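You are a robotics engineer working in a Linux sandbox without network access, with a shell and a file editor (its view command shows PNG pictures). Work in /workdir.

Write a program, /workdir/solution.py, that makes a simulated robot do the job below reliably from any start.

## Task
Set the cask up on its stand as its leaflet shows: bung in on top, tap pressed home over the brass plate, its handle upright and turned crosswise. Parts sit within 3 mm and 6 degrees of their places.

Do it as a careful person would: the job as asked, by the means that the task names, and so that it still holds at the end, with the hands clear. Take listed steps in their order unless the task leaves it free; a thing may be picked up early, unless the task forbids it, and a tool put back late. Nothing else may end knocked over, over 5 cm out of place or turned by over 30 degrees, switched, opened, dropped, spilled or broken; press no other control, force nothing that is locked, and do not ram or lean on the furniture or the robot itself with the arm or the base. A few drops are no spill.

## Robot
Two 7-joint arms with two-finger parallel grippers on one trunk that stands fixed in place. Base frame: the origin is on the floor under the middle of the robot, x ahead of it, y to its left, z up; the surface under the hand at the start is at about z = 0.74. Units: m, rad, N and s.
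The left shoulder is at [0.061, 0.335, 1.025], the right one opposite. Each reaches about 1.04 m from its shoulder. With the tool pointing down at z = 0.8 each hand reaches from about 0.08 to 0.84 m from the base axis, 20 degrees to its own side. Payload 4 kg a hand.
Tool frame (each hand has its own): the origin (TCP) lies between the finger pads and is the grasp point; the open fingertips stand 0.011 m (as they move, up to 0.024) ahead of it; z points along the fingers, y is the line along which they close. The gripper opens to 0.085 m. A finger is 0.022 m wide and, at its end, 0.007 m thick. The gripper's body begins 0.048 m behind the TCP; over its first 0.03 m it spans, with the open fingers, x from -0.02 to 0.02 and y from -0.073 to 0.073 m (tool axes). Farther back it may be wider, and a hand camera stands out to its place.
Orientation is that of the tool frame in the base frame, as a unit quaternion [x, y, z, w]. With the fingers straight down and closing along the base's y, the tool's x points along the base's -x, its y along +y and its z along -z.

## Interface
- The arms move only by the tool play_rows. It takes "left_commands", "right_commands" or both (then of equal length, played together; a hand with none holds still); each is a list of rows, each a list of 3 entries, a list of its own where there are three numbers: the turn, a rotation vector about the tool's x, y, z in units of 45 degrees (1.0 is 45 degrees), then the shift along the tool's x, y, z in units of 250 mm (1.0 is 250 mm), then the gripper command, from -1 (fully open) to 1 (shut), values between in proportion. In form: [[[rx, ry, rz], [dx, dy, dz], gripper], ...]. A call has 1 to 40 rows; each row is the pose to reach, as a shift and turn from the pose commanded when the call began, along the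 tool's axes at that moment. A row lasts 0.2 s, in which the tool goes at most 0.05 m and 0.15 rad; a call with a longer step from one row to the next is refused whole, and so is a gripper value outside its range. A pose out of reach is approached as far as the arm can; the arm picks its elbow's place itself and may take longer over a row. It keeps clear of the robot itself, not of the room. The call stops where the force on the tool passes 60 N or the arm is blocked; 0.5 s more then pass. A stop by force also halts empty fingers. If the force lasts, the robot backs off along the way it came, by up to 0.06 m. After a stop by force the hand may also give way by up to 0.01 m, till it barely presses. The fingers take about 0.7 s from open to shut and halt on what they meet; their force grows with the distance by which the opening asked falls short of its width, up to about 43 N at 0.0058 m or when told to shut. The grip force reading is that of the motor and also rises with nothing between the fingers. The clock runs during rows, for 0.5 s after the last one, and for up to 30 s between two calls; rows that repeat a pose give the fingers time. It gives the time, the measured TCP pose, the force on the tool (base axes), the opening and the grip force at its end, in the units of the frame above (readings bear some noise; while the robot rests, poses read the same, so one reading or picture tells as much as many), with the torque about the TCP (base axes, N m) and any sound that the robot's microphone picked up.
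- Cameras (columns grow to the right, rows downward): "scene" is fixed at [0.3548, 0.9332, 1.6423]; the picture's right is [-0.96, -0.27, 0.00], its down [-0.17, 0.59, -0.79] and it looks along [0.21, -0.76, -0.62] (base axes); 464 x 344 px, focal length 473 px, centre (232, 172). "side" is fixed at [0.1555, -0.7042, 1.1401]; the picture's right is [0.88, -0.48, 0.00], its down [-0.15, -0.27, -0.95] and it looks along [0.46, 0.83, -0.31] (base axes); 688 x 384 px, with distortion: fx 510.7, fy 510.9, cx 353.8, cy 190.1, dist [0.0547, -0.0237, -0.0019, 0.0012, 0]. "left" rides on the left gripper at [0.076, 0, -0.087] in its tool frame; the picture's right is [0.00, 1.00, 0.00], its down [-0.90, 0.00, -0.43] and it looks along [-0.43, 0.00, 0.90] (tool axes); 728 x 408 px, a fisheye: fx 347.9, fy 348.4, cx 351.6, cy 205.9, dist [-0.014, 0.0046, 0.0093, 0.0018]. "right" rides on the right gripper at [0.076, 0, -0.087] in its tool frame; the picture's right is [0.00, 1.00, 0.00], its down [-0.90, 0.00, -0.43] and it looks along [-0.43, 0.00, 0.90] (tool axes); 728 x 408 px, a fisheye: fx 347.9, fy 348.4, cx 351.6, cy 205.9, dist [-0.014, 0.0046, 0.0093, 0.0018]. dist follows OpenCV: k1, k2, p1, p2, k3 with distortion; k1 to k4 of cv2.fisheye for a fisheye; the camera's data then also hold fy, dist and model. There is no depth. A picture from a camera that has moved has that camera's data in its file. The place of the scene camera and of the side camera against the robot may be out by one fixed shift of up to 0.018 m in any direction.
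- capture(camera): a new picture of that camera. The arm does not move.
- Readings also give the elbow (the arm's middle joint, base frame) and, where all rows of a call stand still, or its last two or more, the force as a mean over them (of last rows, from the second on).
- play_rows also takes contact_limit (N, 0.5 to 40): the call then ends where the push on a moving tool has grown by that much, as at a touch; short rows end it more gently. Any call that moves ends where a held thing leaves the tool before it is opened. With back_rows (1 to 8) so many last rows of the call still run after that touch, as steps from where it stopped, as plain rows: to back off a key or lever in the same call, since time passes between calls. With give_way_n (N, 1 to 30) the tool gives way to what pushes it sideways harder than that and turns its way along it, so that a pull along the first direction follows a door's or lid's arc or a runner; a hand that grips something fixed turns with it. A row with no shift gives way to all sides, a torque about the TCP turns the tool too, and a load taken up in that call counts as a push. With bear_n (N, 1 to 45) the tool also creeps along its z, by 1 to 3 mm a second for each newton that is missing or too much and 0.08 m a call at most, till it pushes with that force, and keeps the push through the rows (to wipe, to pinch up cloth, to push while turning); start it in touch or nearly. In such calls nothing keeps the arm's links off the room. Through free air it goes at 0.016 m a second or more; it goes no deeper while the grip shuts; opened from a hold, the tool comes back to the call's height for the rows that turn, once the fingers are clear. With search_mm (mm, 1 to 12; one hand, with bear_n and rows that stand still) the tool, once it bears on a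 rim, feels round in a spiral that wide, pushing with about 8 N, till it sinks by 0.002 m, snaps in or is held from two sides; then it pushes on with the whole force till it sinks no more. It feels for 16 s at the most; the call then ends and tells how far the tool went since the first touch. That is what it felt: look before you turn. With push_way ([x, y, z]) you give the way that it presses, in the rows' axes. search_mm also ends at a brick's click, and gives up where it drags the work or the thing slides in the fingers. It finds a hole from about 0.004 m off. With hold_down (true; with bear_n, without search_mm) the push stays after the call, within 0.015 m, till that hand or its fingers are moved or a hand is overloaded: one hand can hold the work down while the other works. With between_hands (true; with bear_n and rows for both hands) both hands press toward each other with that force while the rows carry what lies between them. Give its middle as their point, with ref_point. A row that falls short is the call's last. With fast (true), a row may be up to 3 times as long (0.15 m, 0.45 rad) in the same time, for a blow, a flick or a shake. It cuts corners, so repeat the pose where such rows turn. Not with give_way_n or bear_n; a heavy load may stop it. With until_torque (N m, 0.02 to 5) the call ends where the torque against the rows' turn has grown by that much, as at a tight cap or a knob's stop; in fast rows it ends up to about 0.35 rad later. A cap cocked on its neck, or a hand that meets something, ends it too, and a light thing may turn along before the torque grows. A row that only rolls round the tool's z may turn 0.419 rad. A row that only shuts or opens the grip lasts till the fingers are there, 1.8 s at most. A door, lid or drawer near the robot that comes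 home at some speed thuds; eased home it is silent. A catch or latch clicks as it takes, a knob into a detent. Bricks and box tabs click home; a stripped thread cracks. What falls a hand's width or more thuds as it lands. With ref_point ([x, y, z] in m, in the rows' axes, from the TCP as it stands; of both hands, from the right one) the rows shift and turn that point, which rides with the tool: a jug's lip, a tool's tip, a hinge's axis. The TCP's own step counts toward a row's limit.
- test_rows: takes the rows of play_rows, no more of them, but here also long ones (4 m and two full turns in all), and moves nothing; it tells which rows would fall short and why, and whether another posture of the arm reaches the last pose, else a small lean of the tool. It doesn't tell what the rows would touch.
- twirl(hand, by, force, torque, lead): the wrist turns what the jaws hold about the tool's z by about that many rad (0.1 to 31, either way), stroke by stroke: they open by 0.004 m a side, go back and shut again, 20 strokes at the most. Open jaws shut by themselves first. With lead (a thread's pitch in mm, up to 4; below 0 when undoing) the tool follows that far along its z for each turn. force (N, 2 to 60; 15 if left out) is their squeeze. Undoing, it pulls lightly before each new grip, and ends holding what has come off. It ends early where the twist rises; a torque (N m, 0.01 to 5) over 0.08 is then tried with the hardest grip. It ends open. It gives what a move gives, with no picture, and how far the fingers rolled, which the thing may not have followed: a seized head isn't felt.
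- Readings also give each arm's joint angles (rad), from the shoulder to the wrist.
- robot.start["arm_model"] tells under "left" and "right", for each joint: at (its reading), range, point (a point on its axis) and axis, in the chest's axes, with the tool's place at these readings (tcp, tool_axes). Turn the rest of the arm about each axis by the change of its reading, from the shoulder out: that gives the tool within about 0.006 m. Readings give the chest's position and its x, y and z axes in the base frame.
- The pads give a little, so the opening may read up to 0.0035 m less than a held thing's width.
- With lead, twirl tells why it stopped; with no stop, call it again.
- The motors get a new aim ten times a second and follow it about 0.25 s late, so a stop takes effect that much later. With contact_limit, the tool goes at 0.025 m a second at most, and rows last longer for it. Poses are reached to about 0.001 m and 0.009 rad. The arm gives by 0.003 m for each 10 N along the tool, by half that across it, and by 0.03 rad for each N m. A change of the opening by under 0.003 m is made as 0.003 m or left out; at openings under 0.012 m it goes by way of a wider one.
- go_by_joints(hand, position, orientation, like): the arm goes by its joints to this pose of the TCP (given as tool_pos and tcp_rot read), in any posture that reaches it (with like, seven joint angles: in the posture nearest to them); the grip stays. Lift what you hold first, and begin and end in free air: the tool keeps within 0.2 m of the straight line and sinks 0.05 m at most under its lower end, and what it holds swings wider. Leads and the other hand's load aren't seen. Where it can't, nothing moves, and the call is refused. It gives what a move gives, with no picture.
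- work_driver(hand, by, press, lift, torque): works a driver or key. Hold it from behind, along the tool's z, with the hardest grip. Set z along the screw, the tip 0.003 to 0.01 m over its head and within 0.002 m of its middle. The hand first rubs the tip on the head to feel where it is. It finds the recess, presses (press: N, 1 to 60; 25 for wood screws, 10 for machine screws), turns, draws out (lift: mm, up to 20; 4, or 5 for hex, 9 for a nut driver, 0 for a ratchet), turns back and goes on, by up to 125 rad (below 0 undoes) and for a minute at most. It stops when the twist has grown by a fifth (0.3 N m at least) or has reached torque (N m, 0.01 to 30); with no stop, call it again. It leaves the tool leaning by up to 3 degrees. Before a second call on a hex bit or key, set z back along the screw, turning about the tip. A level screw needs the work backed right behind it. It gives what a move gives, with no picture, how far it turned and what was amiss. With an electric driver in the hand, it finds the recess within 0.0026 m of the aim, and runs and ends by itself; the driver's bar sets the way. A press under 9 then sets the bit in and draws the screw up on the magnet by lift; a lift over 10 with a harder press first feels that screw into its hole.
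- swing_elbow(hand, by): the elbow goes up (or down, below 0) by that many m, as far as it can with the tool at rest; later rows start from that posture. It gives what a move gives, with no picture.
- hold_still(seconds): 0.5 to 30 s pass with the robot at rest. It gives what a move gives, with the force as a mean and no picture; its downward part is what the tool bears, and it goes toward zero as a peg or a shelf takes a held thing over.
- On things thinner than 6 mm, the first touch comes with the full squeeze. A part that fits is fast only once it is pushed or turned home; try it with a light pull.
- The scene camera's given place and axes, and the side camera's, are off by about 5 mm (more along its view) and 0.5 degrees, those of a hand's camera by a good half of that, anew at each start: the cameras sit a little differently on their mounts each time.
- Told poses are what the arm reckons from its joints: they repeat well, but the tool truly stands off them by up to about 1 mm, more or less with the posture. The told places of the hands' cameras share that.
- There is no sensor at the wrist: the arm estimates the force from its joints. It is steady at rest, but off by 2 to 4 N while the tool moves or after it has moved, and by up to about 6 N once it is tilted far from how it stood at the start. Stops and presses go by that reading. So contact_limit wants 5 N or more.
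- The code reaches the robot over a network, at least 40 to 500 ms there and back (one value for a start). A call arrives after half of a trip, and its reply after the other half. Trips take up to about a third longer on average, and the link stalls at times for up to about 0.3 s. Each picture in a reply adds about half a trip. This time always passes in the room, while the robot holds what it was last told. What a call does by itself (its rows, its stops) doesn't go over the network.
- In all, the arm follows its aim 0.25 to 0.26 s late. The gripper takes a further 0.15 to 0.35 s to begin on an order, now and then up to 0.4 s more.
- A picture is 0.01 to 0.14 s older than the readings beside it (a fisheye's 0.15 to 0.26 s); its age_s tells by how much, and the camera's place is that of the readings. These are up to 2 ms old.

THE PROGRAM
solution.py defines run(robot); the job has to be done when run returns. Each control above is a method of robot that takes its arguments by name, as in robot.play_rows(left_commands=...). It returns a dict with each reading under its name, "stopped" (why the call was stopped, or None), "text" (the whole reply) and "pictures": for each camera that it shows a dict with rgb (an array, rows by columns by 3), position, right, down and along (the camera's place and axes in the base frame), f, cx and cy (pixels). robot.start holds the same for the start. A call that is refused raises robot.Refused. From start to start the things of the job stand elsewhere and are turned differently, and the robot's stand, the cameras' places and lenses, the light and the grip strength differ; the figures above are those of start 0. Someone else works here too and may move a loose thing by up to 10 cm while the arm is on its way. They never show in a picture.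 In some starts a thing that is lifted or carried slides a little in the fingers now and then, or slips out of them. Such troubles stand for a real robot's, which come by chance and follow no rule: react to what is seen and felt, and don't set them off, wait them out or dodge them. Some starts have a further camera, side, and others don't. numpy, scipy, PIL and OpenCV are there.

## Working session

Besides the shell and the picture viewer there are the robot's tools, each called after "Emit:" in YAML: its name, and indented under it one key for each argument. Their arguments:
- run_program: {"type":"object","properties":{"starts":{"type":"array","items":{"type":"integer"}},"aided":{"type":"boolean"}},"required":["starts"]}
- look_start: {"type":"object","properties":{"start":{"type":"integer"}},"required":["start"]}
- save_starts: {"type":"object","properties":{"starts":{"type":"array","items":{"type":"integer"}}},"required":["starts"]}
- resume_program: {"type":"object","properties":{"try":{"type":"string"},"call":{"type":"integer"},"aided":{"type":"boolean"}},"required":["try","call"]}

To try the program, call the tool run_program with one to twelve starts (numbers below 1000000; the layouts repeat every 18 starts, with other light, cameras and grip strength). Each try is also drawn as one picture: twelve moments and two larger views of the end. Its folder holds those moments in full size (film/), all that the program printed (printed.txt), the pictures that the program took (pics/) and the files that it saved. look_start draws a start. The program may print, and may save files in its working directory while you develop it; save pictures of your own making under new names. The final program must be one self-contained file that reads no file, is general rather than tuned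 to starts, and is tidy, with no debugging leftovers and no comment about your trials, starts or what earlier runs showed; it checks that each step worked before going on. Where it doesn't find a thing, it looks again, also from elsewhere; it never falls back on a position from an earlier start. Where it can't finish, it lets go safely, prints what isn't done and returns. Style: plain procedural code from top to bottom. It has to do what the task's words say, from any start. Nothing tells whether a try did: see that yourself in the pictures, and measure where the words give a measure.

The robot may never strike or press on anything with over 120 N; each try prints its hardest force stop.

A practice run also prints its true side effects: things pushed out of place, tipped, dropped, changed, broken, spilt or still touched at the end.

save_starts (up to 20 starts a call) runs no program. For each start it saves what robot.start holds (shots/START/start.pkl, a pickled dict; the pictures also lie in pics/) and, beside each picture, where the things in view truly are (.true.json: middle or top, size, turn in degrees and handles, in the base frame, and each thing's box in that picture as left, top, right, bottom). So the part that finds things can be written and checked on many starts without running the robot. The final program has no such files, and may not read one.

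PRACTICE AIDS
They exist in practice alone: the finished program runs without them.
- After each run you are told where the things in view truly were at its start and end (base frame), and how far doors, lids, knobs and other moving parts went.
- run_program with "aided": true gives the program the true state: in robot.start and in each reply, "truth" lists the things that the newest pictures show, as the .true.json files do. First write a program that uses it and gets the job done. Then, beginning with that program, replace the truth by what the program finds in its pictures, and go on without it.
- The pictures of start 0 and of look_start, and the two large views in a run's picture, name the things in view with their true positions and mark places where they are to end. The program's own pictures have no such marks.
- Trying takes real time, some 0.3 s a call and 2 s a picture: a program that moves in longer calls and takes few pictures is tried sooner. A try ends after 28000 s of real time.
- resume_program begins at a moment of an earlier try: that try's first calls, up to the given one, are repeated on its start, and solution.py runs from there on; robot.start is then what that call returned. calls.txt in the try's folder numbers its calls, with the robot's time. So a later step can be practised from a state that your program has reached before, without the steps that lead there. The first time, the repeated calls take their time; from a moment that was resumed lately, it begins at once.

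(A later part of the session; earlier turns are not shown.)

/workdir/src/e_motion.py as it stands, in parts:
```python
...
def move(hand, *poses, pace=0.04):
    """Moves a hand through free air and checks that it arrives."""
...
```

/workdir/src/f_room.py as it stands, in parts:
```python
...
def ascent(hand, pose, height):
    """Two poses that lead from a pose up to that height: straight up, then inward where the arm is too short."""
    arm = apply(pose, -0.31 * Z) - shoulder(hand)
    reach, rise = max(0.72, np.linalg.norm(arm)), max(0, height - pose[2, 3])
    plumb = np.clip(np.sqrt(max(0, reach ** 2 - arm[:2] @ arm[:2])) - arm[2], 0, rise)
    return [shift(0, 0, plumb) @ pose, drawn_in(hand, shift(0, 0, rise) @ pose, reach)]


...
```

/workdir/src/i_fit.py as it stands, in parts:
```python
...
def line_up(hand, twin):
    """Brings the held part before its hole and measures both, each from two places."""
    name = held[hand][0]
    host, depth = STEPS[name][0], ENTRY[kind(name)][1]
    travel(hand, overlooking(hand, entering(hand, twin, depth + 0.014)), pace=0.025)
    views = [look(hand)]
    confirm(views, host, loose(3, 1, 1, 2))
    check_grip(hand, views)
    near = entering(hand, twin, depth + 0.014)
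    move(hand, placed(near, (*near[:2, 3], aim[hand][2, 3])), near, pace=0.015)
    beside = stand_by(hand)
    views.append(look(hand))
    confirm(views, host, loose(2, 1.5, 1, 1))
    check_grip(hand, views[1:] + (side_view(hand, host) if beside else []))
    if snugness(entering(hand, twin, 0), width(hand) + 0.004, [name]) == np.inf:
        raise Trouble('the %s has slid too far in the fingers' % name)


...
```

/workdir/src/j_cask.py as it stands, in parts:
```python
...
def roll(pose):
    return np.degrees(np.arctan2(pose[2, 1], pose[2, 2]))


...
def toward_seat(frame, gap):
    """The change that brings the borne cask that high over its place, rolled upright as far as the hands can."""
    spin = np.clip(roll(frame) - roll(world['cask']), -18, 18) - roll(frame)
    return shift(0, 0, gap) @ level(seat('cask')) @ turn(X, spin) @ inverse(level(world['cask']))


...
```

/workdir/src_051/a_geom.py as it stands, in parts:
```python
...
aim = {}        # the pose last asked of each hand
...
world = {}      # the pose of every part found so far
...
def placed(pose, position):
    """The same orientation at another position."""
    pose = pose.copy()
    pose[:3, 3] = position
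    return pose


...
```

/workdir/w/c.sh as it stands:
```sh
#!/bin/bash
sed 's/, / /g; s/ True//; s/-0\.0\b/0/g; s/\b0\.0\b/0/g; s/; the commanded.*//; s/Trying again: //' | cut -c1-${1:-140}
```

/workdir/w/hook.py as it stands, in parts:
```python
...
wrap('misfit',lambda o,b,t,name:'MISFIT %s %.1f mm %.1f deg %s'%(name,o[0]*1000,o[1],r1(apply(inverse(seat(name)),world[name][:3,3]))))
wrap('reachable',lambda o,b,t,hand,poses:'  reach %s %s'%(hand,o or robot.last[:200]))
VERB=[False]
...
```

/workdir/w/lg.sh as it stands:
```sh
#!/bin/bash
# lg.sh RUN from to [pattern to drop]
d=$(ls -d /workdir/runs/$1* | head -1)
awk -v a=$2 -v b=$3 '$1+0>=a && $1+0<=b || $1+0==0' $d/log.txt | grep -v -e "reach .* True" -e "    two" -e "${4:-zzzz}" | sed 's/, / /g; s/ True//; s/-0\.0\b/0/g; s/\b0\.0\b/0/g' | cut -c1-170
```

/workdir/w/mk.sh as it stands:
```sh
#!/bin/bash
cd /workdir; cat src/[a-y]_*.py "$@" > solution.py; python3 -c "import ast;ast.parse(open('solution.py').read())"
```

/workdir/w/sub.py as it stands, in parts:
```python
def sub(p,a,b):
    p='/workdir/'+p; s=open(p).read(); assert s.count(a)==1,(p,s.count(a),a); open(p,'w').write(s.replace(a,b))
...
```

```bash
cd /workdir && cat > /tmp/e.py <<'E'
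exec(open('/workdir/w/sub.py').read())
sub('src/j_cask.py','''    spin = np.clip(roll(frame) - roll(world['cask']), -18, 18) - roll(frame)
''','''    lead = 0 if 'tap' in done else 0.6    # the hand that backs it against the tap's push rolls it a little
    spin = np.clip(roll(frame) - roll(world['cask']) + lead, -18, 18) - roll(frame)
''')
E
python3 /tmp/e.py && w/mk.sh w/hook.py; w/lg.sh 051_start39 470 940 | grep -v -e "refit plinth" -e "refit cask" -e "reach " | w/c.sh 150 | tail -62
```

```text
627   advance right gone 4.0 of 34.5 lag [0.8 -0.5 -3.5] F [-1.1 0 8.6] moved [-0.6 0.9 -4.0]
636   advance right gone 3.9 of 34.5 lag [1.0 -0.4 -3.1] F [-0.5 -0.3 8.0] moved [-0.5 0.3 -3.9]
644   advance right gone 4.5 of 34.5 lag [0.1 -0.1 -3.4] F [-1.3 -0.5 7.2] moved [-0.2 0.6 -4.5]
654   refit tap v[63] False 0.00 d [0 0 0] [0 0 0] err [-2.1 -1.4 0.6] tilt 90
654   grip v[63] 0.92 0s w 36.0 d [0.2 0.1 2.5] [0 11.3 0] err [4.6 -0.6 -0.2] tilt 11
664   refit tap v[63 64] 0.84 d [-0.2 0.3 0.1] [0 0.1 0] err [-2.3 -1.0 0.7] tilt 90
666   refit tap v[65] 0.92 d [3.0 -0.2 -2.0] [0 0 0] err [0.7 -1.3 -1.3] tilt 90
666   grip v[64 65] 0.90 1s w 36.0 d [7.3 -0.2 -3.1] [0 1.1 0] err [-0.9 -1.4 -0.2] tilt 1
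684   advance right gone 32.4 of 34.5 lag [-0.2 0.3 -1.6] F [-1.3 0.7 6.4] moved [0.3 0.6 -32.4]
698   refit tap v[66 67] 0.91 d [0.5 -0.3 -0.2] [0 -0.3 0] err [-0.8 -1.4 0.5] tilt 90
698   refit handle v[66 67] 0.83 d [0 -0.1 0.3] [0.1 -0.2 -0.1] err [-2.0 -1.5 0.8] tilt 1
698 SEATED handle B [509 51] y-90 | cask[31 0 848] y-90 t90 tap[-47 1 848] y-90 t90 hand[-55 1 852] y-90 t1
698 MISFIT handle 0.3 mm 0.3 deg [0 -0.1 0.3]
703   joints right [0.5 0.2 0.7 1.6 -0.1 1.4 2.1]
707 plan bung 1s right open 48 hold [0 0 27.2] pick yaw -60 [0 0] goal yaw -16 [-0.7 0]
712   refit bung v[68] 0.95 d [-0.1 -0.2 -0.1] [0 -0.1 0] err [0.9 -0.5 0.1] tilt 0
716   refit bung v[68 69] 0.91 d [-0.1 -0.1 -0.3] [0 0 0] err [0.8 -0.6 -0.3] tilt 0
720     !! 471 ['heard: thud' 'stopped in row 15 (right hand): the held thing left the tool
724 PRINT Setback: the right arm was stopped: stopped in row 15 (right hand): the held thing left the tool
724    at r [588.9 -37.0 1013.2] q[0.3 0.8 -0.6 0.8 0.5 1.6 2.0] l [449.8 430.8 1060.6] q[-0.9 0.3 -0.8 1.5 0.2 1.4 1.9]
748   refit bung v[70 71 72] False 0.20 d [0 0 0] [0 0 0] err [-2.2 27.0 220.8] tilt 0
748   search bung: 0.82 (3 views 1s)
748 plan bung 3s right open 48 hold [-2.6 -2.6 26.9] pick yaw -135 [7.1 -7.0] goal yaw -1 [-0.5 10.0]
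757   refit bung v[73] 0.96 d [-0.2 -0.3 -0.1] [0 0.1 0] err [0.9 -0.5 -0.2] tilt 0
761   refit bung v[73 74] 0.99 d [-0.1 -0.2 0] [-0.1 0 0] err [0.8 -0.7 -0.2] tilt 0
776   grip v[75] 0.81 0s w 31.6 d [-0.6 -0.2 -0.4] [0 0.1 0] err [0.9 0.2 0.1] tilt 1
787   grip v[76 77] 0.51 1s w 31.6 d [-0.3 0 -0.1] [0 0.4 0] err [1.4 -0.4 -0.2] tilt 1
800   advance right gone 15.4 of 20.0 lag [-0.6 -0.4 -4.2] F [0.3 -1.2 8.4] moved [0 -0.1 -15.4]
814   refit bung v[78 79] 0.44 d [0.1 0.8 1.9] [-0.1 0 0] err [0.6 -0.6 -1.0] tilt 1
814 SEATED bung B [509 51] y-90 | cask[31 0 848] y-90 t90 tap[-47 1 848] y-90 t90 hand[-55 1 852] y-90 t1 bung[32 2 905] y-105 t1
845 BUNG pressed max F 46.6
867   refit tap v[80 81 82] 0.86 d [0.4 -0.1 -0.2] [1.7 -0.1 0] err [1.5 -0.4 0] tilt 90
867 SEATED tap B [510 51] y-90 | cask[31 0 848] y-90 t90 tap[-48 0 848] y-90 t90 hand[-57 0 852] y-82 t1 bung[31 1 901] y-105 t1
867   refit handle v[80 81 82] 0.94 d [0.2 -0.2 -0.8] [0.2 -0.1 7.3] err [1.0 -0.7 -0.7] tilt 1
867 SEATED handle B [510 51] y-90 | cask[31 0 848] y-90 t90 tap[-48 0 848] y-90 t90 hand[-57 0 852] y-82 t1 bung[31 1 901] y-105 t1
867   refit bung v[80 81 82] 0.83 d [0.4 0.5 -1.1] [0 -0.3 0] err [0.8 0 0.2] tilt 1
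867 SEATED bung B [510 51] y-90 | cask[31 0 848] y-90 t90 tap[-48 0 848] y-90 t90 hand[-57 0 852] y-82 t1 bung[31 1 901] y-105 t1
867 MISFIT tap 0.2 mm 2.2 deg [0 -0.1 -0.2]
867 MISFIT handle 0.3 mm 7.3 deg [0.2 -0.2 0]
867 PRINT Setback: the handle does not sit right
867    at r [468.7 48.1 983.5] q[0.9 0.5 0.1 1.4 0.2 1.0 -0.8] l [450.6 428.9 1060.2] q[-0.8 0.3 -0.8 1.5 0.2 1.4 1.9]
874   joints right [-0.1 0.2 -0.1 1.6 0 1.4 1.9]
877 plan handle 0s right open 52 hold [-7.5 0 30.7] pick yaw 7 [0.9 -0.2] goal yaw -0 [0.7 -0.2]
882   refit handle v[83] 0.99 d [0.6 0.1 0] [0 -0.1 -0.5] err [1.6 -0.5 0] tilt 1
886   refit handle v[83 84] 0.87 d [0.2 0.3 -0.5] [0 0 0.2] err [1.8 -0.3 -0.5] tilt 1
895   advance right gone 0.4 of 1.0 lag [-0.6 -0.8 -0.8] F [-1.3 -1.7 1.8] moved [-0.2 0.1 -0.4]
906   refit tap v[85 86] 0.84 d [0.7 0.2 0] [1.6 0 -0.4] err [1.8 -0.2 0] tilt 90
906   refit handle v[85 86] 0.86 d [0.4 0.7 0.5] [-0.5 0.1 0.1] err [1.0 0.4 0.5] tilt 1
906 SEATED handle B [510 51] y-90 | cask[31 0 848] y-90 t90 tap[-48 0 848] y-90 t90 hand[-56 0 852] y-90 t1 bung[31 2 901] y-105 t1
906 MISFIT handle 0.9 mm 0.5 deg [0.4 0.7 0.5]
927   refit tap v[87 88 89] 0.83 d [0.5 0 -0.3] [2.1 -0.1 0.1] err [1.5 -0.5 0] tilt 90
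927 SEATED tap B [510 51] y-90 | cask[31 0 848] y-90 t90 tap[-48 0 848] y-90 t90 hand[-56 0 852] y-90 t1 bung[31 2 901] y-105 t1
927   refit handle v[87 88 89] 0.96 d [0.7 0 -0.5] [0 0.2 -0.4] err [0.6 -0.5 -0.5] tilt 1
927 SEATED handle B [510 51] y-90 | cask[31 0 848] y-90 t90 tap[-48 0 848] y-90 t90 hand[-56 0 852] y-90 t1 bung[31 2 901] y-105 t1
927   refit bung v[87 88 89] 0.83 d [0.5 0.1 -0.9] [0.1 -0.2 0] err [1.0 -1.0 0.5] tilt 1
927 SEATED bung B [510 51] y-90 | cask[31 0 848] y-90 t90 tap[-48 0 848] y-90 t90 hand[-56 0 852] y-90 t1 bung[31 2 901] y-105 t1
927 MISFIT tap 0.3 mm 2.3 deg [0 0 -0.3]
927 MISFIT handle 0.7 mm 0.5 deg [0.7 0 0]
927 MISFIT bung 0.5 mm 0.3 deg [0.5 0 0]
927 MISFIT cask 1.1 mm 1.6 deg [1.1 -0.2 -0.1]
932 PRINT The cask is set up.
932 PRINT 932 s robot 882 s real done 6 setbacks ['handle' 'handle' 'bung' 'handle']
```

Emit:
run_program:
  starts: [28,46,47,48,49,50,51,52,53,54,62,63]
  aided: true

```text
start 28: the program ran to its end; ended at 103 s after 61 calls; force stops 0; side effects: none; picture: runs/052_start28/film.png
truly, at the start (base frame, m): cask cradle middle [0.589, -0.05, 0.781], turned -90.0 degrees; cask cradle middle [0.664, -0.05, 0.781], turned -90.0 degrees; small oak cask middle [0.559, 0.37, 0.803], turned -90.0 degrees; tap handle middle [0.572, -0.169, 0.775], turned 127.0 degrees; wooden bung middle [0.436, -0.174, 0.765], turned 91.0 degrees; wooden cask tap middle [0.47, -0.01, 0.761], turned -90.0 degrees; cask plinth middle [0.559, 0.15, 0.759], turned -90.0 degrees; cask work board middle [0.559, 0.15, 0.756], turned -90.0 degrees
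truly, at the end (base frame, m): cask cradle middle [0.589, -0.05, 0.781], turned -90.0 degrees; cask cradle middle [0.664, -0.05, 0.781], turned -90.0 degrees; small oak cask middle [0.559, 0.37, 0.803], turned -90.0 degrees; tap handle middle [0.572, -0.169, 0.775], turned 127.0 degrees; wooden bung middle [0.436, -0.174, 0.765], turned 91.0 degrees; wooden cask tap middle [0.47, -0.01, 0.761], turned -90.0 degrees; cask plinth middle [0.559, 0.15, 0.759], turned -90.0 degrees; cask work board middle [0.559, 0.15, 0.756], turned -90.0 degrees
Setback: <lambda>() takes 5 positional arguments but 6 were given
Setback: <lambda>() takes 5 positional arguments but 6 were given
Setback: <lambda>() takes 5 positional arguments but 6 were given
Setback: <lambda>() takes 5 positional arguments but 6 were given
Setback: <lambda>() takes 5 positional arguments but 6 were given
Setback: <lambda>() takes 5 positional arguments but 6 were given
Setback: <lambda>() takes 5 positional arguments but 6 were given
Setback: <lambda>() takes 5 positional arguments but 6 were given
Setback: <lambda>() takes 5 positional arguments but 6 were given
Setback: <lambda>() takes 5 positional arguments but 6 were given
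Setback: <lambda>() takes 5 positional arguments but 6 were given
Setback: <lambda>() takes 5 positional arguments but 6 were given
Setback: <lambda>() takes 5 positional arguments but 6 were given
Setback: <lambda>() takes 5 positional arguments but 6 were given
Not done: first cradle, second cradle, cask, tap, handle, bung, last check
95 s robot, 182 s real, done 0 setbacks ['first cradle', 'first cradle', 'first cradle', 'first cradle', 'first cradle', 'first cradle', 'first cradle', 'first cradle', 'first cradle', 'first cradle', 'first cradle', 'first cradle', 'first cradle', 'first cradle']

start 46: the program ran to its end; ended at 118 s after 62 calls; force stops 0; side effects: none; picture: runs/052_start46/film.png
truly, at the start (base frame, m): cask cradle middle [0.589, -0.05, 0.781], turned -90.0 degrees; cask cradle middle [0.664, -0.05, 0.781], turned -90.0 degrees; small oak cask middle [0.559, 0.37, 0.803], turned -90.0 degrees; tap handle middle [0.572, -0.169, 0.775], turned 127.0 degrees; wooden bung middle [0.436, -0.174, 0.765], turned 91.0 degrees; wooden cask tap middle [0.47, -0.01, 0.761], turned -90.0 degrees; cask plinth middle [0.559, 0.15, 0.759], turned -90.0 degrees; cask work board middle [0.559, 0.15, 0.756], turned -90.0 degrees
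truly, at the end (base frame, m): cask cradle middle [0.589, -0.05, 0.781], turned -90.0 degrees; cask cradle middle [0.664, -0.05, 0.781], turned -90.0 degrees; small oak cask middle [0.559, 0.37, 0.803], turned -90.0 degrees; tap handle middle [0.572, -0.169, 0.775], turned 127.0 degrees; wooden bung middle [0.436, -0.174, 0.765], turned 91.0 degrees; wooden cask tap middle [0.47, -0.01, 0.761], turned -90.0 degrees; cask plinth middle [0.559, 0.15, 0.759], turned -90.0 degrees; cask work board middle [0.559, 0.15, 0.756], turned -90.0 degrees
Setback: <lambda>() takes 5 positional arguments but 6 were given
Setback: <lambda>() takes 5 positional arguments but 6 were given
Setback: <lambda>() takes 5 positional arguments but 6 were given
Setback: <lambda>() takes 5 positional arguments but 6 were given
Setback: <lambda>() takes 5 positional arguments but 6 were given
Setback: <lambda>() takes 5 positional arguments but 6 were given
Setback: <lambda>() takes 5 positional arguments but 6 were given
Setback: <lambda>() takes 5 positional arguments but 6 were given
Setback: <lambda>() takes 5 positional arguments but 6 were given
Setback: <lambda>() takes 5 positional arguments but 6 were given
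Setback: <lambda>() takes 5 positional arguments but 6 were given
Setback: <lambda>() takes 5 positional arguments but 6 were given
Setback: <lambda>() takes 5 positional arguments but 6 were given
Setback: <lambda>() takes 5 positional arguments but 6 were given
Not done: first cradle, second cradle, cask, tap, handle, bung, last check
107 s robot, 186 s real, done 0 setbacks ['first cradle', 'first cradle', 'first cradle', 'first cradle', 'first cradle', 'first cradle', 'first cradle', 'first cradle', 'first cradle', 'first cradle', 'first cradle', 'first cradle', 'first cradle', 'first cradle']

start 47: the program ran to its end; ended at 106 s after 63 calls; force stops 0; side effects: none; picture: runs/052_start47/film.png
truly, at the start (base frame, m): cask cradle middle [0.439, -0.2, 0.781], turned -90.0 degrees; cask cradle middle [0.514, -0.2, 0.781], turned -90.0 degrees; small oak cask middle [0.409, 0.22, 0.803], turned -90.0 degrees; tap handle middle [0.456, -0.345, 0.775], turned 94.0 degrees; wooden bung middle [0.553, -0.231, 0.765], turned 73.0 degrees; wooden cask tap middle [0.32, -0.16, 0.761], turned -90.0 degrees; cask plinth middle [0.409, 0.0, 0.759], turned -90.0 degrees; cask leaflet middle [0.718, -0.095, 0.873], turned -84.0 degrees; cask work board middle [0.409, 0.0, 0.756], turned -90.0 degrees
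truly, at the end (base frame, m): cask cradle middle [0.439, -0.2, 0.781], turned -90.0 degrees; cask cradle middle [0.514, -0.2, 0.781], turned -90.0 degrees; small oak cask middle [0.409, 0.22, 0.803], turned -90.0 degrees; tap handle middle [0.456, -0.345, 0.775], turned 94.0 degrees; wooden bung middle [0.553, -0.231, 0.765], turned 73.0 degrees; wooden cask tap middle [0.32, -0.16, 0.761], turned -90.0 degrees; cask leaflet middle [0.718, -0.095, 0.873], turned -84.0 degrees; sealed tea tin middle [0.454, 0.745, 0.751], turned -90.0 degrees; cask plinth middle [0.409, 0.0, 0.759], turned -90.0 degrees
Setback: <lambda>() takes 5 positional arguments but 6 were given
Setback: <lambda>() takes 5 positional arguments but 6 were given
Setback: <lambda>() takes 5 positional arguments but 6 were given
Setback: <lambda>() takes 5 positional arguments but 6 were given
Setback: <lambda>() takes 5 positional arguments but 6 were given
Setback: <lambda>() takes 5 positional arguments but 6 were given
Setback: <lambda>() takes 5 positional arguments but 6 were given
Setback: <lambda>() takes 5 positional arguments but 6 were given
Setback: <lambda>() takes 5 positional arguments but 6 were given
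Setback: <lambda>() takes 5 positional arguments but 6 were given
Setback: <lambda>() takes 5 positional arguments but 6 were given
Setback: <lambda>() takes 5 positional arguments but 6 were given
Setback: <lambda>() takes 5 positional arguments but 6 were given
Setback: <lambda>() takes 5 positional arguments but 6 were given
Not done: first cradle, second cradle, cask, tap, handle, bung, last check
99 s robot, 183 s real, done 0 setbacks ['first cradle', 'first cradle', 'first cradle', 'first cradle', 'first cradle', 'first cradle', 'first cradle', 'first cradle', 'first cradle', 'first cradle', 'first cradle', 'first cradle', 'first cradle', 'first cradle']

start 48: the program ran to its end; ended at 114 s after 62 calls; force stops 0; side effects: none; picture: runs/052_start48/film.png
truly, at the start (base frame, m): cask cradle middle [0.489, -0.1, 0.781], turned -90.0 degrees; cask cradle middle [0.564, -0.1, 0.781], turned -90.0 degrees; small oak cask middle [0.459, 0.32, 0.803], turned -90.0 degrees; tap handle middle [0.329, -0.17, 0.775], turned 121.0 degrees; wooden bung middle [0.381, -0.01, 0.765], turned -136.0 degrees; wooden cask tap middle [0.37, -0.06, 0.761], turned -90.0 degrees; cask plinth middle [0.459, 0.1, 0.759], turned -90.0 degrees; cask work board middle [0.459, 0.1, 0.756], turned -90.0 degrees; cask leaflet middle [0.81, 0.075, 0.873], turned -86.0 degrees
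truly, at the end (base frame, m): cask cradle middle [0.489, -0.1, 0.781], turned -90.0 degrees; cask cradle middle [0.564, -0.1, 0.781], turned -90.0 degrees; small oak cask middle [0.459, 0.32, 0.803], turned -90.0 degrees; tap handle middle [0.329, -0.17, 0.775], turned 121.0 degrees; wooden bung middle [0.381, -0.01, 0.765], turned -136.0 degrees; wooden cask tap middle [0.37, -0.06, 0.761], turned -90.0 degrees; cask plinth middle [0.459, 0.1, 0.759], turned -90.0 degrees
Setback: <lambda>() takes 5 positional arguments but 6 were given
Setback: <lambda>() takes 5 positional arguments but 6 were given
Setback: <lambda>() takes 5 positional arguments but 6 were given
Setback: <lambda>() takes 5 positional arguments but 6 were given
Setback: <lambda>() takes 5 positional arguments but 6 were given
Setback: <lambda>() takes 5 positional arguments but 6 were given
Setback: <lambda>() takes 5 positional arguments but 6 were given
Setback: <lambda>() takes 5 positional arguments but 6 were given
Setback: <lambda>() takes 5 positional arguments but 6 were given
Setback: <lambda>() takes 5 positional arguments but 6 were given
Setback: <lambda>() takes 5 positional arguments but 6 were given
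Setback: <lambda>() takes 5 positional arguments but 6 were given
Setback: <lambda>() takes 5 positional arguments but 6 were given
Setback: <lambda>() takes 5 positional arguments but 6 were given
Not done: first cradle, second cradle, cask, tap, handle, bung, last check
105 s robot, 186 s real, done 0 setbacks ['first cradle', 'first cradle', 'first cradle', 'first cradle', 'first cradle', 'first cradle', 'first cradle', 'first cradle', 'first cradle', 'first cradle', 'first cradle', 'first cradle', 'first cradle', 'first cradle']

start 49: the program ran to its end; ended at 122 s after 62 calls; force stops 0; side effects: none; picture: runs/052_start49/film.png
truly, at the start (base frame, m): cask cradle middle [0.589, -0.15, 0.781], turned -90.0 degrees; cask cradle middle [0.664, -0.15, 0.781], turned -90.0 degrees; small oak cask middle [0.559, 0.27, 0.803], turned -90.0 degrees; tap handle middle [0.629, -0.234, 0.775], turned -56.0 degrees; wooden bung middle [0.664, -0.056, 0.765], turned 64.0 degrees; wooden cask tap middle [0.47, -0.11, 0.761], turned -90.0 degrees; cask plinth middle [0.559, 0.05, 0.759], turned -90.0 degrees; cask work board middle [0.559, 0.05, 0.756], turned -90.0 degrees
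truly, at the end (base frame, m): cask cradle middle [0.589, -0.15, 0.781], turned -90.0 degrees; cask cradle middle [0.664, -0.15, 0.781], turned -90.0 degrees; small oak cask middle [0.559, 0.27, 0.803], turned -90.0 degrees; tap handle middle [0.629, -0.234, 0.775], turned -56.0 degrees; wooden bung middle [0.664, -0.056, 0.765], turned 64.0 degrees; wooden cask tap middle [0.47, -0.11, 0.761], turned -90.0 degrees
Setback: <lambda>() takes 5 positional arguments but 6 were given
Setback: <lambda>() takes 5 positional arguments but 6 were given
Setback: <lambda>() takes 5 positional arguments but 6 were given
Setback: <lambda>() takes 5 positional arguments but 6 were given
Setback: <lambda>() takes 5 positional arguments but 6 were given
Setback: <lambda>() takes 5 positional arguments but 6 were given
Setback: <lambda>() takes 5 positional arguments but 6 were given
Setback: <lambda>() takes 5 positional arguments but 6 were given
Setback: <lambda>() takes 5 positional arguments but 6 were given
Setback: <lambda>() takes 5 positional arguments but 6 were given
Setback: <lambda>() takes 5 positional arguments but 6 were given
Setback: <lambda>() takes 5 positional arguments but 6 were given
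Setback: <lambda>() takes 5 positional arguments but 6 were given
Setback: <lambda>() takes 5 positional arguments but 6 were given
Not done: first cradle, second cradle, cask, tap, handle, bung, last check
114 s robot, 186 s real, done 0 setbacks ['first cradle', 'first cradle', 'first cradle', 'first cradle', 'first cradle', 'first cradle', 'first cradle', 'first cradle', 'first cradle', 'first cradle', 'first cradle', 'first cradle', 'first cradle', 'first cradle']

start 50: the program ran to its end; ended at 101 s after 62 calls; force stops 0; side effects: none; picture: runs/052_start50/film.png
truly, at the start (base frame, m): cask cradle middle [0.589, -0.05, 0.781], turned -90.0 degrees; cask cradle middle [0.664, -0.05, 0.781], turned -90.0 degrees; small oak cask middle [0.559, 0.37, 0.803], turned -90.0 degrees; tap handle middle [0.415, 0.026, 0.775], turned 164.0 degrees; wooden bung middle [0.444, -0.203, 0.765], turned 86.0 degrees; wooden cask tap middle [0.47, -0.01, 0.761], turned -90.0 degrees; cask plinth middle [0.559, 0.15, 0.759], turned -90.0 degrees; cask work board middle [0.559, 0.15, 0.756], turned -90.0 degrees
truly, at the end (base frame, m): cask cradle middle [0.589, -0.05, 0.781], turned -90.0 degrees; cask cradle middle [0.664, -0.05, 0.781], turned -90.0 degrees; small oak cask middle [0.559, 0.37, 0.803], turned -90.0 degrees; tap handle middle [0.415, 0.026, 0.775], turned 164.0 degrees; wooden bung middle [0.444, -0.203, 0.765], turned 86.0 degrees; wooden cask tap middle [0.47, -0.01, 0.761], turned -90.0 degrees; cask plinth middle [0.559, 0.15, 0.759], turned -90.0 degrees; cask work board middle [0.559, 0.15, 0.756], turned -90.0 degrees
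Setback: <lambda>() takes 5 positional arguments but 6 were given
Setback: <lambda>() takes 5 positional arguments but 6 were given
Setback: <lambda>() takes 5 positional arguments but 6 were given
Setback: <lambda>() takes 5 positional arguments but 6 were given
Setback: <lambda>() takes 5 positional arguments but 6 were given
Setback: <lambda>() takes 5 positional arguments but 6 were given
Setback: <lambda>() takes 5 positional arguments but 6 were given
Setback: <lambda>() takes 5 positional arguments but 6 were given
Setback: <lambda>() takes 5 positional arguments but 6 were given
Setback: <lambda>() takes 5 positional arguments but 6 were given
Setback: <lambda>() takes 5 positional arguments but 6 were given
Setback: <lambda>() takes 5 positional arguments but 6 were given
Setback: <lambda>() takes 5 positional arguments but 6 were given
Setback: <lambda>() takes 5 positional arguments but 6 were given
Not done: first cradle, second cradle, cask, tap, handle, bung, last check
94 s robot, 191 s real, done 0 setbacks ['first cradle', 'first cradle', 'first cradle', 'first cradle', 'first cradle', 'first cradle', 'first cradle', 'first cradle', 'first cradle', 'first cradle', 'first cradle', 'first cradle', 'first cradle', 'first cradle']

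start 51: the program ran to its end; ended at 92 s after 62 calls; force stops 0; side effects: none; picture: runs/052_start51/film.png
truly, at the start (base frame, m): cask cradle middle [0.539, -0.15, 0.781], turned -90.0 degrees; cask cradle middle [0.614, -0.15, 0.781], turned -90.0 degrees; small oak cask middle [0.509, 0.27, 0.803], turned -90.0 degrees; tap handle middle [0.431, 0.149, 0.775], turned 13.0 degrees; wooden bung middle [0.364, -0.293, 0.765], turned 118.0 degrees; wooden cask tap middle [0.42, -0.11, 0.761], turned -90.0 degrees; cask plinth middle [0.509, 0.05, 0.759], turned -90.0 degrees; cask work board middle [0.509, 0.05, 0.756], turned -90.0 degrees; cask leaflet middle [0.856, -0.012, 0.873], turned -88.0 degrees
truly, at the end (base frame, m): cask cradle middle [0.539, -0.15, 0.781], turned -90.0 degrees; cask cradle middle [0.614, -0.15, 0.781], turned -90.0 degrees; small oak cask middle [0.509, 0.27, 0.803], turned -90.0 degrees; tap handle middle [0.431, 0.149, 0.775], turned 13.0 degrees; wooden bung middle [0.364, -0.293, 0.765], turned 118.0 degrees; wooden cask tap middle [0.42, -0.11, 0.761], turned -90.0 degrees
Setback: <lambda>() takes 5 positional arguments but 6 were given
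Setback: <lambda>() takes 5 positional arguments but 6 were given
Setback: <lambda>() takes 5 positional arguments but 6 were given
Setback: <lambda>() takes 5 positional arguments but 6 were given
Setback: <lambda>() takes 5 positional arguments but 6 were given
Setback: <lambda>() takes 5 positional arguments but 6 were given
Setback: <lambda>() takes 5 positional arguments but 6 were given
Setback: <lambda>() takes 5 positional arguments but 6 were given
Setback: <lambda>() takes 5 positional arguments but 6 were given
Setback: <lambda>() takes 5 positional arguments but 6 were given
Setback: <lambda>() takes 5 positional arguments but 6 were given
Setback: <lambda>() takes 5 positional arguments but 6 were given
Setback: <lambda>() takes 5 positional arguments but 6 were given
Setback: <lambda>() takes 5 positional arguments but 6 were given
Not done: first cradle, second cradle, cask, tap, handle, bung, last check
87 s robot, 180 s real, done 0 setbacks ['first cradle', 'first cradle', 'first cradle', 'first cradle', 'first cradle', 'first cradle', 'first cradle', 'first cradle', 'first cradle', 'first cradle', 'first cradle', 'first cradle', 'first cradle', 'first cradle']

start 52: the program ran to its end; ended at 114 s after 61 calls; force stops 0; side effects: none; picture: runs/052_start52/film.png
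truly, at the start (base frame, m): cask cradle middle [0.539, -0.2, 0.781], turned -90.0 degrees; cask cradle middle [0.614, -0.2, 0.781], turned -90.0 degrees; small oak cask middle [0.509, 0.22, 0.803], turned -90.0 degrees; tap handle middle [0.401, -0.093, 0.775], turned -176.0 degrees; wooden bung middle [0.36, 0.019, 0.765], turned -85.0 degrees; wooden cask tap middle [0.42, -0.16, 0.761], turned -90.0 degrees; cask plinth middle [0.509, 0.0, 0.759], turned -90.0 degrees; cask work board middle [0.509, 0.0, 0.756], turned -90.0 degrees; cask leaflet middle [0.843, -0.055, 0.873], turned -94.0 degrees
truly, at the end (base frame, m): cask cradle middle [0.539, -0.2, 0.781], turned -90.0 degrees; cask cradle middle [0.614, -0.2, 0.781], turned -90.0 degrees; small oak cask middle [0.509, 0.22, 0.803], turned -90.0 degrees; tap handle middle [0.401, -0.093, 0.775], turned -176.0 degrees; wooden bung middle [0.36, 0.019, 0.765], turned -85.0 degrees; wooden cask tap middle [0.42, -0.16, 0.761], turned -90.0 degrees; chocolate carton middle [0.434, 0.745, 0.75], turned -90.0 degrees
Setback: <lambda>() takes 5 positional arguments but 6 were given
Setback: <lambda>() takes 5 positional arguments but 6 were given
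Setback: <lambda>() takes 5 positional arguments but 6 were given
Setback: <lambda>() takes 5 positional arguments but 6 were given
Setback: <lambda>() takes 5 positional arguments but 6 were given
Setback: <lambda>() takes 5 positional arguments but 6 were given
Setback: <lambda>() takes 5 positional arguments but 6 were given
Setback: <lambda>() takes 5 positional arguments but 6 were given
Setback: <lambda>() takes 5 positional arguments but 6 were given
Setback: <lambda>() takes 5 positional arguments but 6 were given
Setback: <lambda>() takes 5 positional arguments but 6 were given
Setback: <lambda>() takes 5 positional arguments but 6 were given
Setback: <lambda>() takes 5 positional arguments but 6 were given
Setback: <lambda>() takes 5 positional arguments but 6 were given
Not done: first cradle, second cradle, cask, tap, handle, bung, last check
104 s robot, 180 s real, done 0 setbacks ['first cradle', 'first cradle', 'first cradle', 'first cradle', 'first cradle', 'first cradle', 'first cradle', 'first cradle', 'first cradle', 'first cradle', 'first cradle', 'first cradle', 'first cradle', 'first cradle']

start 53: the program ran to its end; ended at 111 s after 62 calls; force stops 0; side effects: none; picture: runs/052_start53/film.png
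truly, at the start (base frame, m): cask cradle middle [0.589, -0.05, 0.781], turned -90.0 degrees; cask cradle middle [0.664, -0.05, 0.781], turned -90.0 degrees; small oak cask middle [0.559, 0.37, 0.803], turned -90.0 degrees; tap handle middle [0.494, -0.227, 0.775], turned 125.0 degrees; wooden bung middle [0.545, -0.129, 0.765], turned 125.0 degrees; wooden cask tap middle [0.47, -0.01, 0.761], turned -90.0 degrees; cask plinth middle [0.559, 0.15, 0.759], turned -90.0 degrees; cask work board middle [0.559, 0.15, 0.756], turned -90.0 degrees; cask leaflet middle [0.852, 0.051, 0.873], turned -92.0 degrees
truly, at the end (base frame, m): cask cradle middle [0.589, -0.05, 0.781], turned -90.0 degrees; cask cradle middle [0.664, -0.05, 0.781], turned -90.0 degrees; small oak cask middle [0.559, 0.37, 0.803], turned -90.0 degrees; tap handle middle [0.494, -0.227, 0.775], turned 125.0 degrees; wooden bung middle [0.545, -0.129, 0.765], turned 125.0 degrees; wooden cask tap middle [0.47, -0.01, 0.761], turned -90.0 degrees; cask plinth middle [0.559, 0.15, 0.759], turned -90.0 degrees; cask work board middle [0.559, 0.15, 0.756], turned -90.0 degrees
Setback: <lambda>() takes 5 positional arguments but 6 were given
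Setback: <lambda>() takes 5 positional arguments but 6 were given
Setback: <lambda>() takes 5 positional arguments but 6 were given
Setback: <lambda>() takes 5 positional arguments but 6 were given
Setback: <lambda>() takes 5 positional arguments but 6 were given
Setback: <lambda>() takes 5 positional arguments but 6 were given
Setback: <lambda>() takes 5 positional arguments but 6 were given
Setback: <lambda>() takes 5 positional arguments but 6 were given
Setback: <lambda>() takes 5 positional arguments but 6 were given
Setback: <lambda>() takes 5 positional arguments but 6 were given
Setback: <lambda>() takes 5 positional arguments but 6 were given
Setback: <lambda>() takes 5 positional arguments but 6 were given
Setback: <lambda>() takes 5 positional arguments but 6 were given
Setback: <lambda>() takes 5 positional arguments but 6 were given
Not done: first cradle, second cradle, cask, tap, handle, bung, last check
102 s robot, 197 s real, done 0 setbacks ['first cradle', 'first cradle', 'first cradle', 'first cradle', 'first cradle', 'first cradle', 'first cradle', 'first cradle', 'first cradle', 'first cradle', 'first cradle', 'first cradle', 'first cradle', 'first cradle']

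start 54: the program ran to its end; ended at 102 s after 62 calls; force stops 0; side effects: none; picture: runs/052_start54/film.png
truly, at the start (base frame, m): cask cradle middle [0.589, -0.2, 0.781], turned -90.0 degrees; cask cradle middle [0.664, -0.2, 0.781], turned -90.0 degrees; small oak cask middle [0.559, 0.22, 0.803], turned -90.0 degrees; tap handle middle [0.421, 0.03, 0.775], turned -105.0 degrees; wooden bung middle [0.603, -0.286, 0.765], turned 48.0 degrees; wooden cask tap middle [0.47, -0.16, 0.761], turned -90.0 degrees; cask plinth middle [0.559, 0.0, 0.759], turned -90.0 degrees; cask work board middle [0.559, 0.0, 0.756], turned -90.0 degrees
truly, at the end (base frame, m): cask cradle middle [0.589, -0.2, 0.781], turned -90.0 degrees; cask cradle middle [0.664, -0.2, 0.781], turned -90.0 degrees; small oak cask middle [0.559, 0.22, 0.803], turned -90.0 degrees; tap handle middle [0.421, 0.03, 0.775], turned -105.0 degrees; wooden bung middle [0.603, -0.286, 0.765], turned 48.0 degrees; wooden cask tap middle [0.47, -0.16, 0.761], turned -90.0 degrees; chocolate carton middle [0.484, 0.745, 0.75], turned -90.0 degrees
Setback: <lambda>() takes 5 positional arguments but 6 were given
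Setback: <lambda>() takes 5 positional arguments but 6 were given
Setback: <lambda>() takes 5 positional arguments but 6 were given
Setback: <lambda>() takes 5 positional arguments but 6 were given
Setback: <lambda>() takes 5 positional arguments but 6 were given
Setback: <lambda>() takes 5 positional arguments but 6 were given
Setback: <lambda>() takes 5 positional arguments but 6 were given
Setback: <lambda>() takes 5 positional arguments but 6 were given
Setback: <lambda>() takes 5 positional arguments but 6 were given
Setback: <lambda>() takes 5 positional arguments but 6 were given
Setback: <lambda>() takes 5 positional arguments but 6 were given
Setback: <lambda>() takes 5 positional arguments but 6 were given
Setback: <lambda>() takes 5 positional arguments but 6 were given
Setback: <lambda>() takes 5 positional arguments but 6 were given
Not done: first cradle, second cradle, cask, tap, handle, bung, last check
94 s robot, 183 s real, done 0 setbacks ['first cradle', 'first cradle', 'first cradle', 'first cradle', 'first cradle', 'first cradle', 'first cradle', 'first cradle', 'first cradle', 'first cradle', 'first cradle', 'first cradle', 'first cradle', 'first cradle']

start 62: the program ran to its end; ended at 95 s after 62 calls; force stops 0; side effects: none; picture: runs/052_start62/film.png
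truly, at the start (base frame, m): cask cradle middle [0.489, -0.1, 0.781], turned -90.0 degrees; cask cradle middle [0.564, -0.1, 0.781], turned -90.0 degrees; small oak cask middle [0.459, 0.32, 0.803], turned -90.0 degrees; tap handle middle [0.594, 0.061, 0.775], turned 59.0 degrees; wooden bung middle [0.558, -0.203, 0.765], turned 123.0 degrees; wooden cask tap middle [0.37, -0.06, 0.761], turned -90.0 degrees; cask plinth middle [0.459, 0.1, 0.759], turned -90.0 degrees; cask work board middle [0.459, 0.1, 0.756], turned -90.0 degrees; cask leaflet middle [0.831, 0.17, 0.873], turned -104.0 degrees
truly, at the end (base frame, m): cask cradle middle [0.489, -0.1, 0.781], turned -90.0 degrees; cask cradle middle [0.564, -0.1, 0.781], turned -90.0 degrees; small oak cask middle [0.459, 0.32, 0.803], turned -90.0 degrees; tap handle middle [0.594, 0.061, 0.775], turned 59.0 degrees; wooden bung middle [0.558, -0.203, 0.765], turned 123.0 degrees; wooden cask tap middle [0.37, -0.06, 0.761], turned -90.0 degrees; cask plinth middle [0.459, 0.1, 0.759], turned -90.0 degrees
Setback: <lambda>() takes 5 positional arguments but 6 were given
Setback: <lambda>() takes 5 positional arguments but 6 were given
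Setback: <lambda>() takes 5 positional arguments but 6 were given
Setback: <lambda>() takes 5 positional arguments but 6 were given
Setback: <lambda>() takes 5 positional arguments but 6 were given
Setback: <lambda>() takes 5 positional arguments but 6 were given
Setback: <lambda>() takes 5 positional arguments but 6 were given
Setback: <lambda>() takes 5 positional arguments but 6 were given
Setback: <lambda>() takes 5 positional arguments but 6 were given
Setback: <lambda>() takes 5 positional arguments but 6 were given
Setback: <lambda>() takes 5 positional arguments but 6 were given
Setback: <lambda>() takes 5 positional arguments but 6 were given
Setback: <lambda>() takes 5 positional arguments but 6 were given
Setback: <lambda>() takes 5 positional arguments but 6 were given
Not done: first cradle, second cradle, cask, tap, handle, bung, last check
89 s robot, 175 s real, done 0 setbacks ['first cradle', 'first cradle', 'first cradle', 'first cradle', 'first cradle', 'first cradle', 'first cradle', 'first cradle', 'first cradle', 'first cradle', 'first cradle', 'first cradle', 'first cradle', 'first cradle']

start 63: the program ran to its end; ended at 131 s after 63 calls; force stops 0; side effects: none; picture: runs/052_start63/film.png
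truly, at the start (base frame, m): cask cradle middle [0.489, -0.25, 0.781], turned -90.0 degrees; cask cradle middle [0.564, -0.25, 0.781], turned -90.0 degrees; small oak cask middle [0.459, 0.17, 0.803], turned -90.0 degrees; tap handle middle [0.314, -0.067, 0.775], turned -109.0 degrees; wooden bung middle [0.605, -0.224, 0.765], turned -53.0 degrees; wooden cask tap middle [0.37, -0.21, 0.761], turned -90.0 degrees; cask plinth middle [0.459, -0.05, 0.759], turned -90.0 degrees; cask work board middle [0.459, -0.05, 0.756], turned -90.0 degrees; cask leaflet middle [0.827, 0.062, 0.873], turned -94.0 degrees
truly, at the end (base frame, m): cask cradle middle [0.489, -0.25, 0.781], turned -90.0 degrees; cask cradle middle [0.564, -0.25, 0.781], turned -90.0 degrees; small oak cask middle [0.459, 0.17, 0.803], turned -90.0 degrees; tap handle middle [0.314, -0.067, 0.775], turned -109.0 degrees; wooden bung middle [0.605, -0.224, 0.765], turned -53.0 degrees; wooden cask tap middle [0.37, -0.21, 0.761], turned -90.0 degrees; sealed tea tin middle [0.504, 0.695, 0.751], turned -90.0 degrees; cask plinth middle [0.459, -0.05, 0.759], turned -90.0 degrees; chocolate carton middle [0.384, 0.695, 0.75], turned -90.0 degrees; cask work board middle [0.459, -0.05, 0.756], turned -90.0 degrees
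Setback: <lambda>() takes 5 positional arguments but 6 were given
Setback: <lambda>() takes 5 positional arguments but 6 were given
Setback: <lambda>() takes 5 positional arguments but 6 were given
Setback: <lambda>() takes 5 positional arguments but 6 were given
Setback: <lambda>() takes 5 positional arguments but 6 were given
Setback: <lambda>() takes 5 positional arguments but 6 were given
Setback: <lambda>() takes 5 positional arguments but 6 were given
Setback: <lambda>() takes 5 positional arguments but 6 were given
Setback: <lambda>() takes 5 positional arguments but 6 were given
Setback: <lambda>() takes 5 positional arguments but 6 were given
Setback: <lambda>() takes 5 positional arguments but 6 were given
Setback: <lambda>() takes 5 positional arguments but 6 were given
Setback: <lambda>() takes 5 positional arguments but 6 were given
Setback: <lambda>() takes 5 positional arguments but 6 were given
Not done: first cradle, second cradle, cask, tap, handle, bung, last check
121 s robot, 190 s real, done 0 setbacks ['first cradle', 'first cradle', 'first cradle', 'first cradle', 'first cradle', 'first cradle', 'first cradle', 'first cradle', 'first cradle', 'first cradle', 'first cradle', 'first cradle', 'first cradle', 'first cradle']
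```

```bash
cd /workdir && sed -i "s/wrap('reachable',lambda o,b,t,hand,poses:/wrap('reachable',lambda o,b,t,hand,poses,*a:/" w/hook.py && grep -n "wrap('reachable'" w/hook.py && w/mk.sh w/hook.py && rm -rf runs/052_* && df -h /workdir | tail -1
```

```text
54:wrap('reachable',lambda o,b,t,hand,poses,*a:'  reach %s %s'%(hand,o or robot.last[:200]))
/dev/vda        252G  5.1G   77G   7% /
```

Emit:
run_program:
  starts: [28,50]
  aided: true

```text
start 28: the program ran to its end; ended at 851 s after 557 calls; force stops 0; side effects: none; picture: runs/053_start28/film.png
truly, at the start (base frame, m): cask cradle middle [0.589, -0.05, 0.781], turned -90.0 degrees; cask cradle middle [0.664, -0.05, 0.781], turned -90.0 degrees; small oak cask middle [0.559, 0.37, 0.803], turned -90.0 degrees; tap handle middle [0.572, -0.169, 0.775], turned 127.0 degrees; wooden bung middle [0.436, -0.174, 0.765], turned 91.0 degrees; wooden cask tap middle [0.47, -0.01, 0.761], turned -90.0 degrees; cask plinth middle [0.559, 0.15, 0.759], turned -90.0 degrees; cask work board middle [0.559, 0.15, 0.756], turned -90.0 degrees
truly, at the end (base frame, m): cask cradle middle [0.547, 0.152, 0.786], turned -90.0 degrees; cask cradle middle [0.628, 0.152, 0.786], turned -90.0 degrees; small oak cask middle [0.587, 0.152, 0.848], turned -90.0 degrees; tap handle middle [0.5, 0.151, 0.852], turned -87.0 degrees; wooden bung middle [0.587, 0.152, 0.902], turned -41.0 degrees; wooden cask tap middle [0.509, 0.152, 0.848], turned -90.0 degrees; cask plinth middle [0.558, 0.152, 0.759], turned -90.0 degrees; cask work board middle [0.559, 0.15, 0.756], turned -90.0 degrees
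Setback: the right arm was stopped: a pose is out of reach
The cask is set up.
851 s robot, 704 s real, done 6 setbacks ['bung', 'bung']

start 50: the program ran to its end; ended at 630 s after 428 calls; force stops 0; side effects: none; picture: runs/053_start50/film.png
truly, at the start (base frame, m): cask cradle middle [0.589, -0.05, 0.781], turned -90.0 degrees; cask cradle middle [0.664, -0.05, 0.781], turned -90.0 degrees; small oak cask middle [0.559, 0.37, 0.803], turned -90.0 degrees; tap handle middle [0.415, 0.026, 0.775], turned 164.0 degrees; wooden bung middle [0.444, -0.203, 0.765], turned 86.0 degrees; wooden cask tap middle [0.47, -0.01, 0.761], turned -90.0 degrees; cask plinth middle [0.559, 0.15, 0.759], turned -90.0 degrees; cask work board middle [0.559, 0.15, 0.756], turned -90.0 degrees
truly, at the end (base frame, m): cask cradle middle [0.548, 0.151, 0.786], turned -90.0 degrees; cask cradle middle [0.628, 0.151, 0.786], turned -90.0 degrees; small oak cask middle [0.587, 0.151, 0.848], turned -90.0 degrees; tap handle middle [0.5, 0.151, 0.852], turned -90.0 degrees; wooden bung middle [0.587, 0.153, 0.901], turned -94.0 degrees; wooden cask tap middle [0.509, 0.151, 0.848], turned -90.0 degrees; cask plinth middle [0.558, 0.151, 0.759], turned -90.0 degrees; cask work board middle [0.559, 0.15, 0.756], turned -90.0 degrees
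The cask is set up.
630 s robot, 513 s real, done 6 setbacks []
```

```bash
cd /workdir && grep -h -e ARM -e "NOT CLEAR" runs/053_*/log.txt | cut -d' ' -f2- | sed 's/^ *//' | awk '{k=$0; sub(/ -?[0-9]+ mm/,"",k); c[k]++; if($4=="mm"&&(!(k in m)||$3<m[k]))m[k]=$3} END{for(k in c)print c[k],k,m[k]}' | sort -k3; t=$(grep "SEATED handle" runs/053_start28/log.txt | head -1 | cut -d' ' -f1); w/lg.sh 053_start28 $t 860 | grep -v -e "refit plinth" -e "refit cask" -e "reach " -e ARM | w/c.sh 150 | head -50
```

```text
33 reach left NOT CLEAR of other arm 0.040 
2 ARM left in park<fit_part<next_step<attempt 16
1 ARM left in park<withdraw<fit_part<next_step 34
5 ARM left in stand_by<line_up<insert 21
618   refit tap v[57 58] 0.76 d [0.3 0 0] [-0.4 -0.1 0] err [-0.3 -0.7 -0.1] tilt 90
618   refit handle v[57 58] 0.84 d [-0.1 -0.7 0.6] [0 -0.2 1.8] err [-0.6 -1.4 0.5] tilt 0
618 SEATED handle B [558 152] y-90 | cask[29 0 848] y-90 t90 tap[-49 0 848] y-90 t90 hand[-58 0 852] y-87 t0
618 MISFIT handle 1.0 mm 1.8 deg [0 -0.7 0.6]
623 plan bung 2s right open 48 hold [3.6 0 26.9] pick yaw -180 [0 10.0] goal yaw 0 [-0.3 -10.0]
631   refit bung v[59] 0.92 d [0.1 -0.1 -0.1] [0 0 0] err [0.1 -0.8 -0.1] tilt 0
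635   refit bung v[59 60] 0.97 d [-0.2 0 0.2] [0 0.1 0] err [0 -0.9 0.1] tilt 0
646   joints right [0.2 0.7 -0.7 1.0 0.5 1.5 1.2]
652   grip v[61] 0.88 0s w 31.5 d [0.4 -0.1 0.3] [0 -0.2 0] err [-0.8 -0.1 0.7] tilt 1
654 PRINT Setback: the right arm was stopped: a pose is out of reach
654    at r [584.8 138.4 1036.6] q[0.8 1.1 -0.6 0 0.8 1.9 2.4] l [449.8 430.1 1059.8] q[-0.9 0.4 -0.9 1.5 0.3 1.4 1.9]
666   grip v[62] 0.86 0s w 31.2 d [-0.2 1.0 5.5] [0.1 -0.4 0] err [0.7 -0.9 0] tilt 2
674   advance right gone 3.8 of 12.0 lag [-0.6 0.2 -4.9] F [-0.2 0.1 4.6] moved [0.5 0.8 -3.8]
680   refit bung v[63] 1.00 d [-1.4 -0.1 0] [-0.3 0.3 0] err [-0.2 -1.3 -0.2] tilt 0
680 plan bung 7s none
680 plan bung 1s right open 48 hold [0 0 21.2] pick yaw -150 [-0.3 0.3] goal yaw -150 [0 0]
689   refit bung v[64] 1.00 d [0.3 -0.1 0] [0.1 0 0] err [0.1 -1.4 -0.2] tilt 0
692   refit bung v[64 65] 0.99 d [0 0 0.3] [0 0 0] err [0.1 -1.4 0.1] tilt 0
702   grip v[66] 0.55 0s w 32.0 d [-0.3 0.4 -0.2] [0 0.1 0] err [-0.3 -0.7 0.4] tilt 0
710   advance right gone 4.5 of 12.0 lag [-0.6 -0.1 -5.2] F [-0.5 -0.6 6.9] moved [0.1 0.2 -4.5]
716   refit bung v[67] 1.00 d [0.3 -0.2 -0.2] [0 0.2 0] err [-0.6 -1.7 -0.3] tilt 0
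721   joints right [-0.8 0.4 -1.2 1.6 0.4 1.4 1.5]
724 plan bung 2s left open 48 hold [0 0 27.2] pick yaw 150 [0 0.2] goal yaw 15 [-0.2 0]
731   refit bung v[68] 0.95 d [-0.3 0.1 -0.1] [0 0 0] err [-0.8 -1.6 -0.4] tilt 0
734   refit bung v[68 69] 0.92 d [-0.1 -0.3 0.6] [-0.1 0.1 0] err [-0.9 -1.8 0.2] tilt 0
748   grip v[70] 0.86 0s w 31.2 d [0.3 0.3 0.3] [0 0 0] err [-0.1 -1.5 0.5] tilt 1
759   grip v[71 72] 0.74 1s w 31.2 d [0.3 0.2 -0.1] [0 0.6 0] err [0.1 -1.0 0.9] tilt 1
771   advance left gone 16.4 of 20.0 lag [0.8 0.7 -3.4] F [-0.8 -0.6 6.3] moved [0.3 -0.5 -16.4]
785   refit bung v[73 74] 0.84 d [0.1 -0.1 -1.9] [0 -0.1 0] err [0.6 -0.7 -1.6] tilt 0
785 SEATED bung B [558 152] y-90 | cask[29 0 848] y-90 t90 tap[-50 0 848] y-90 t90 hand[-58 0 852] y-87 t0 bung[28 0 902] y-41 t0
814 BUNG pressed max F 47.5
840   refit tap v[75 76 77] 0.86 d [0.5 -0.1 -0.2] [0.2 -0.3 0] err [0.3 -1.3 0.3] tilt 90
840 SEATED tap B [558 152] y-90 | cask[29 0 848] y-90 t90 tap[-49 0 848] y-90 t90 hand[-58 -1 852] y-87 t0 bung[29 0 902] y-41 t0
840   refit handle v[75 76 77] 0.94 d [0.6 -0.5 -1.0] [0.2 0.1 2.5] err [0.1 -0.8 -0.7] tilt 0
840 SEATED handle B [558 152] y-90 | cask[29 0 848] y-90 t90 tap[-49 0 848] y-90 t90 hand[-58 -1 852] y-87 t0 bung[29 0 902] y-41 t0
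840   refit bung v[75 76 77] 0.77 d [-0.4 -0.3 -1.0] [0.1 -0.3 0] err [-0.1 -1.2 -0.6] tilt 0
840 SEATED bung B [558 152] y-90 | cask[29 0 848] y-90 t90 tap[-49 0 848] y-90 t90 hand[-58 -1 852] y-87 t0 bung[29 0 902] y-41 t0
840 MISFIT tap 0.2 mm 0.3 deg [0 -0.1 -0.2]
840 MISFIT handle 0.8 mm 2.5 deg [0.6 -0.5 0]
840 MISFIT bung 0.4 mm 0.4 deg [-0.4 0 0]
840 MISFIT cask 0.3 mm 0.5 deg [-0.1 0.3 -0.1]
845   joints right [0.9 0.4 1.3 1.6 -0.4 1.4 2.3]
851 PRINT The cask is set up.
851 PRINT 851 s robot 704 s real done 6 setbacks ['bung' 'bung']
```

```bash
cd /workdir && cat > /tmp/e.py <<'E'
exec(open('/workdir/w/sub.py').read())
sub('src/i_fit.py','''    move(hand, placed(near, (*near[:2, 3], aim[hand][2, 3])), near, pace=0.015)
''','''    move(hand, *ascent(hand, near, aim[hand][2, 3])[::-1], near, pace=0.015)
''')
E
python3 /tmp/e.py && w/mk.sh w/hook.py
```

```text
(no output)
```

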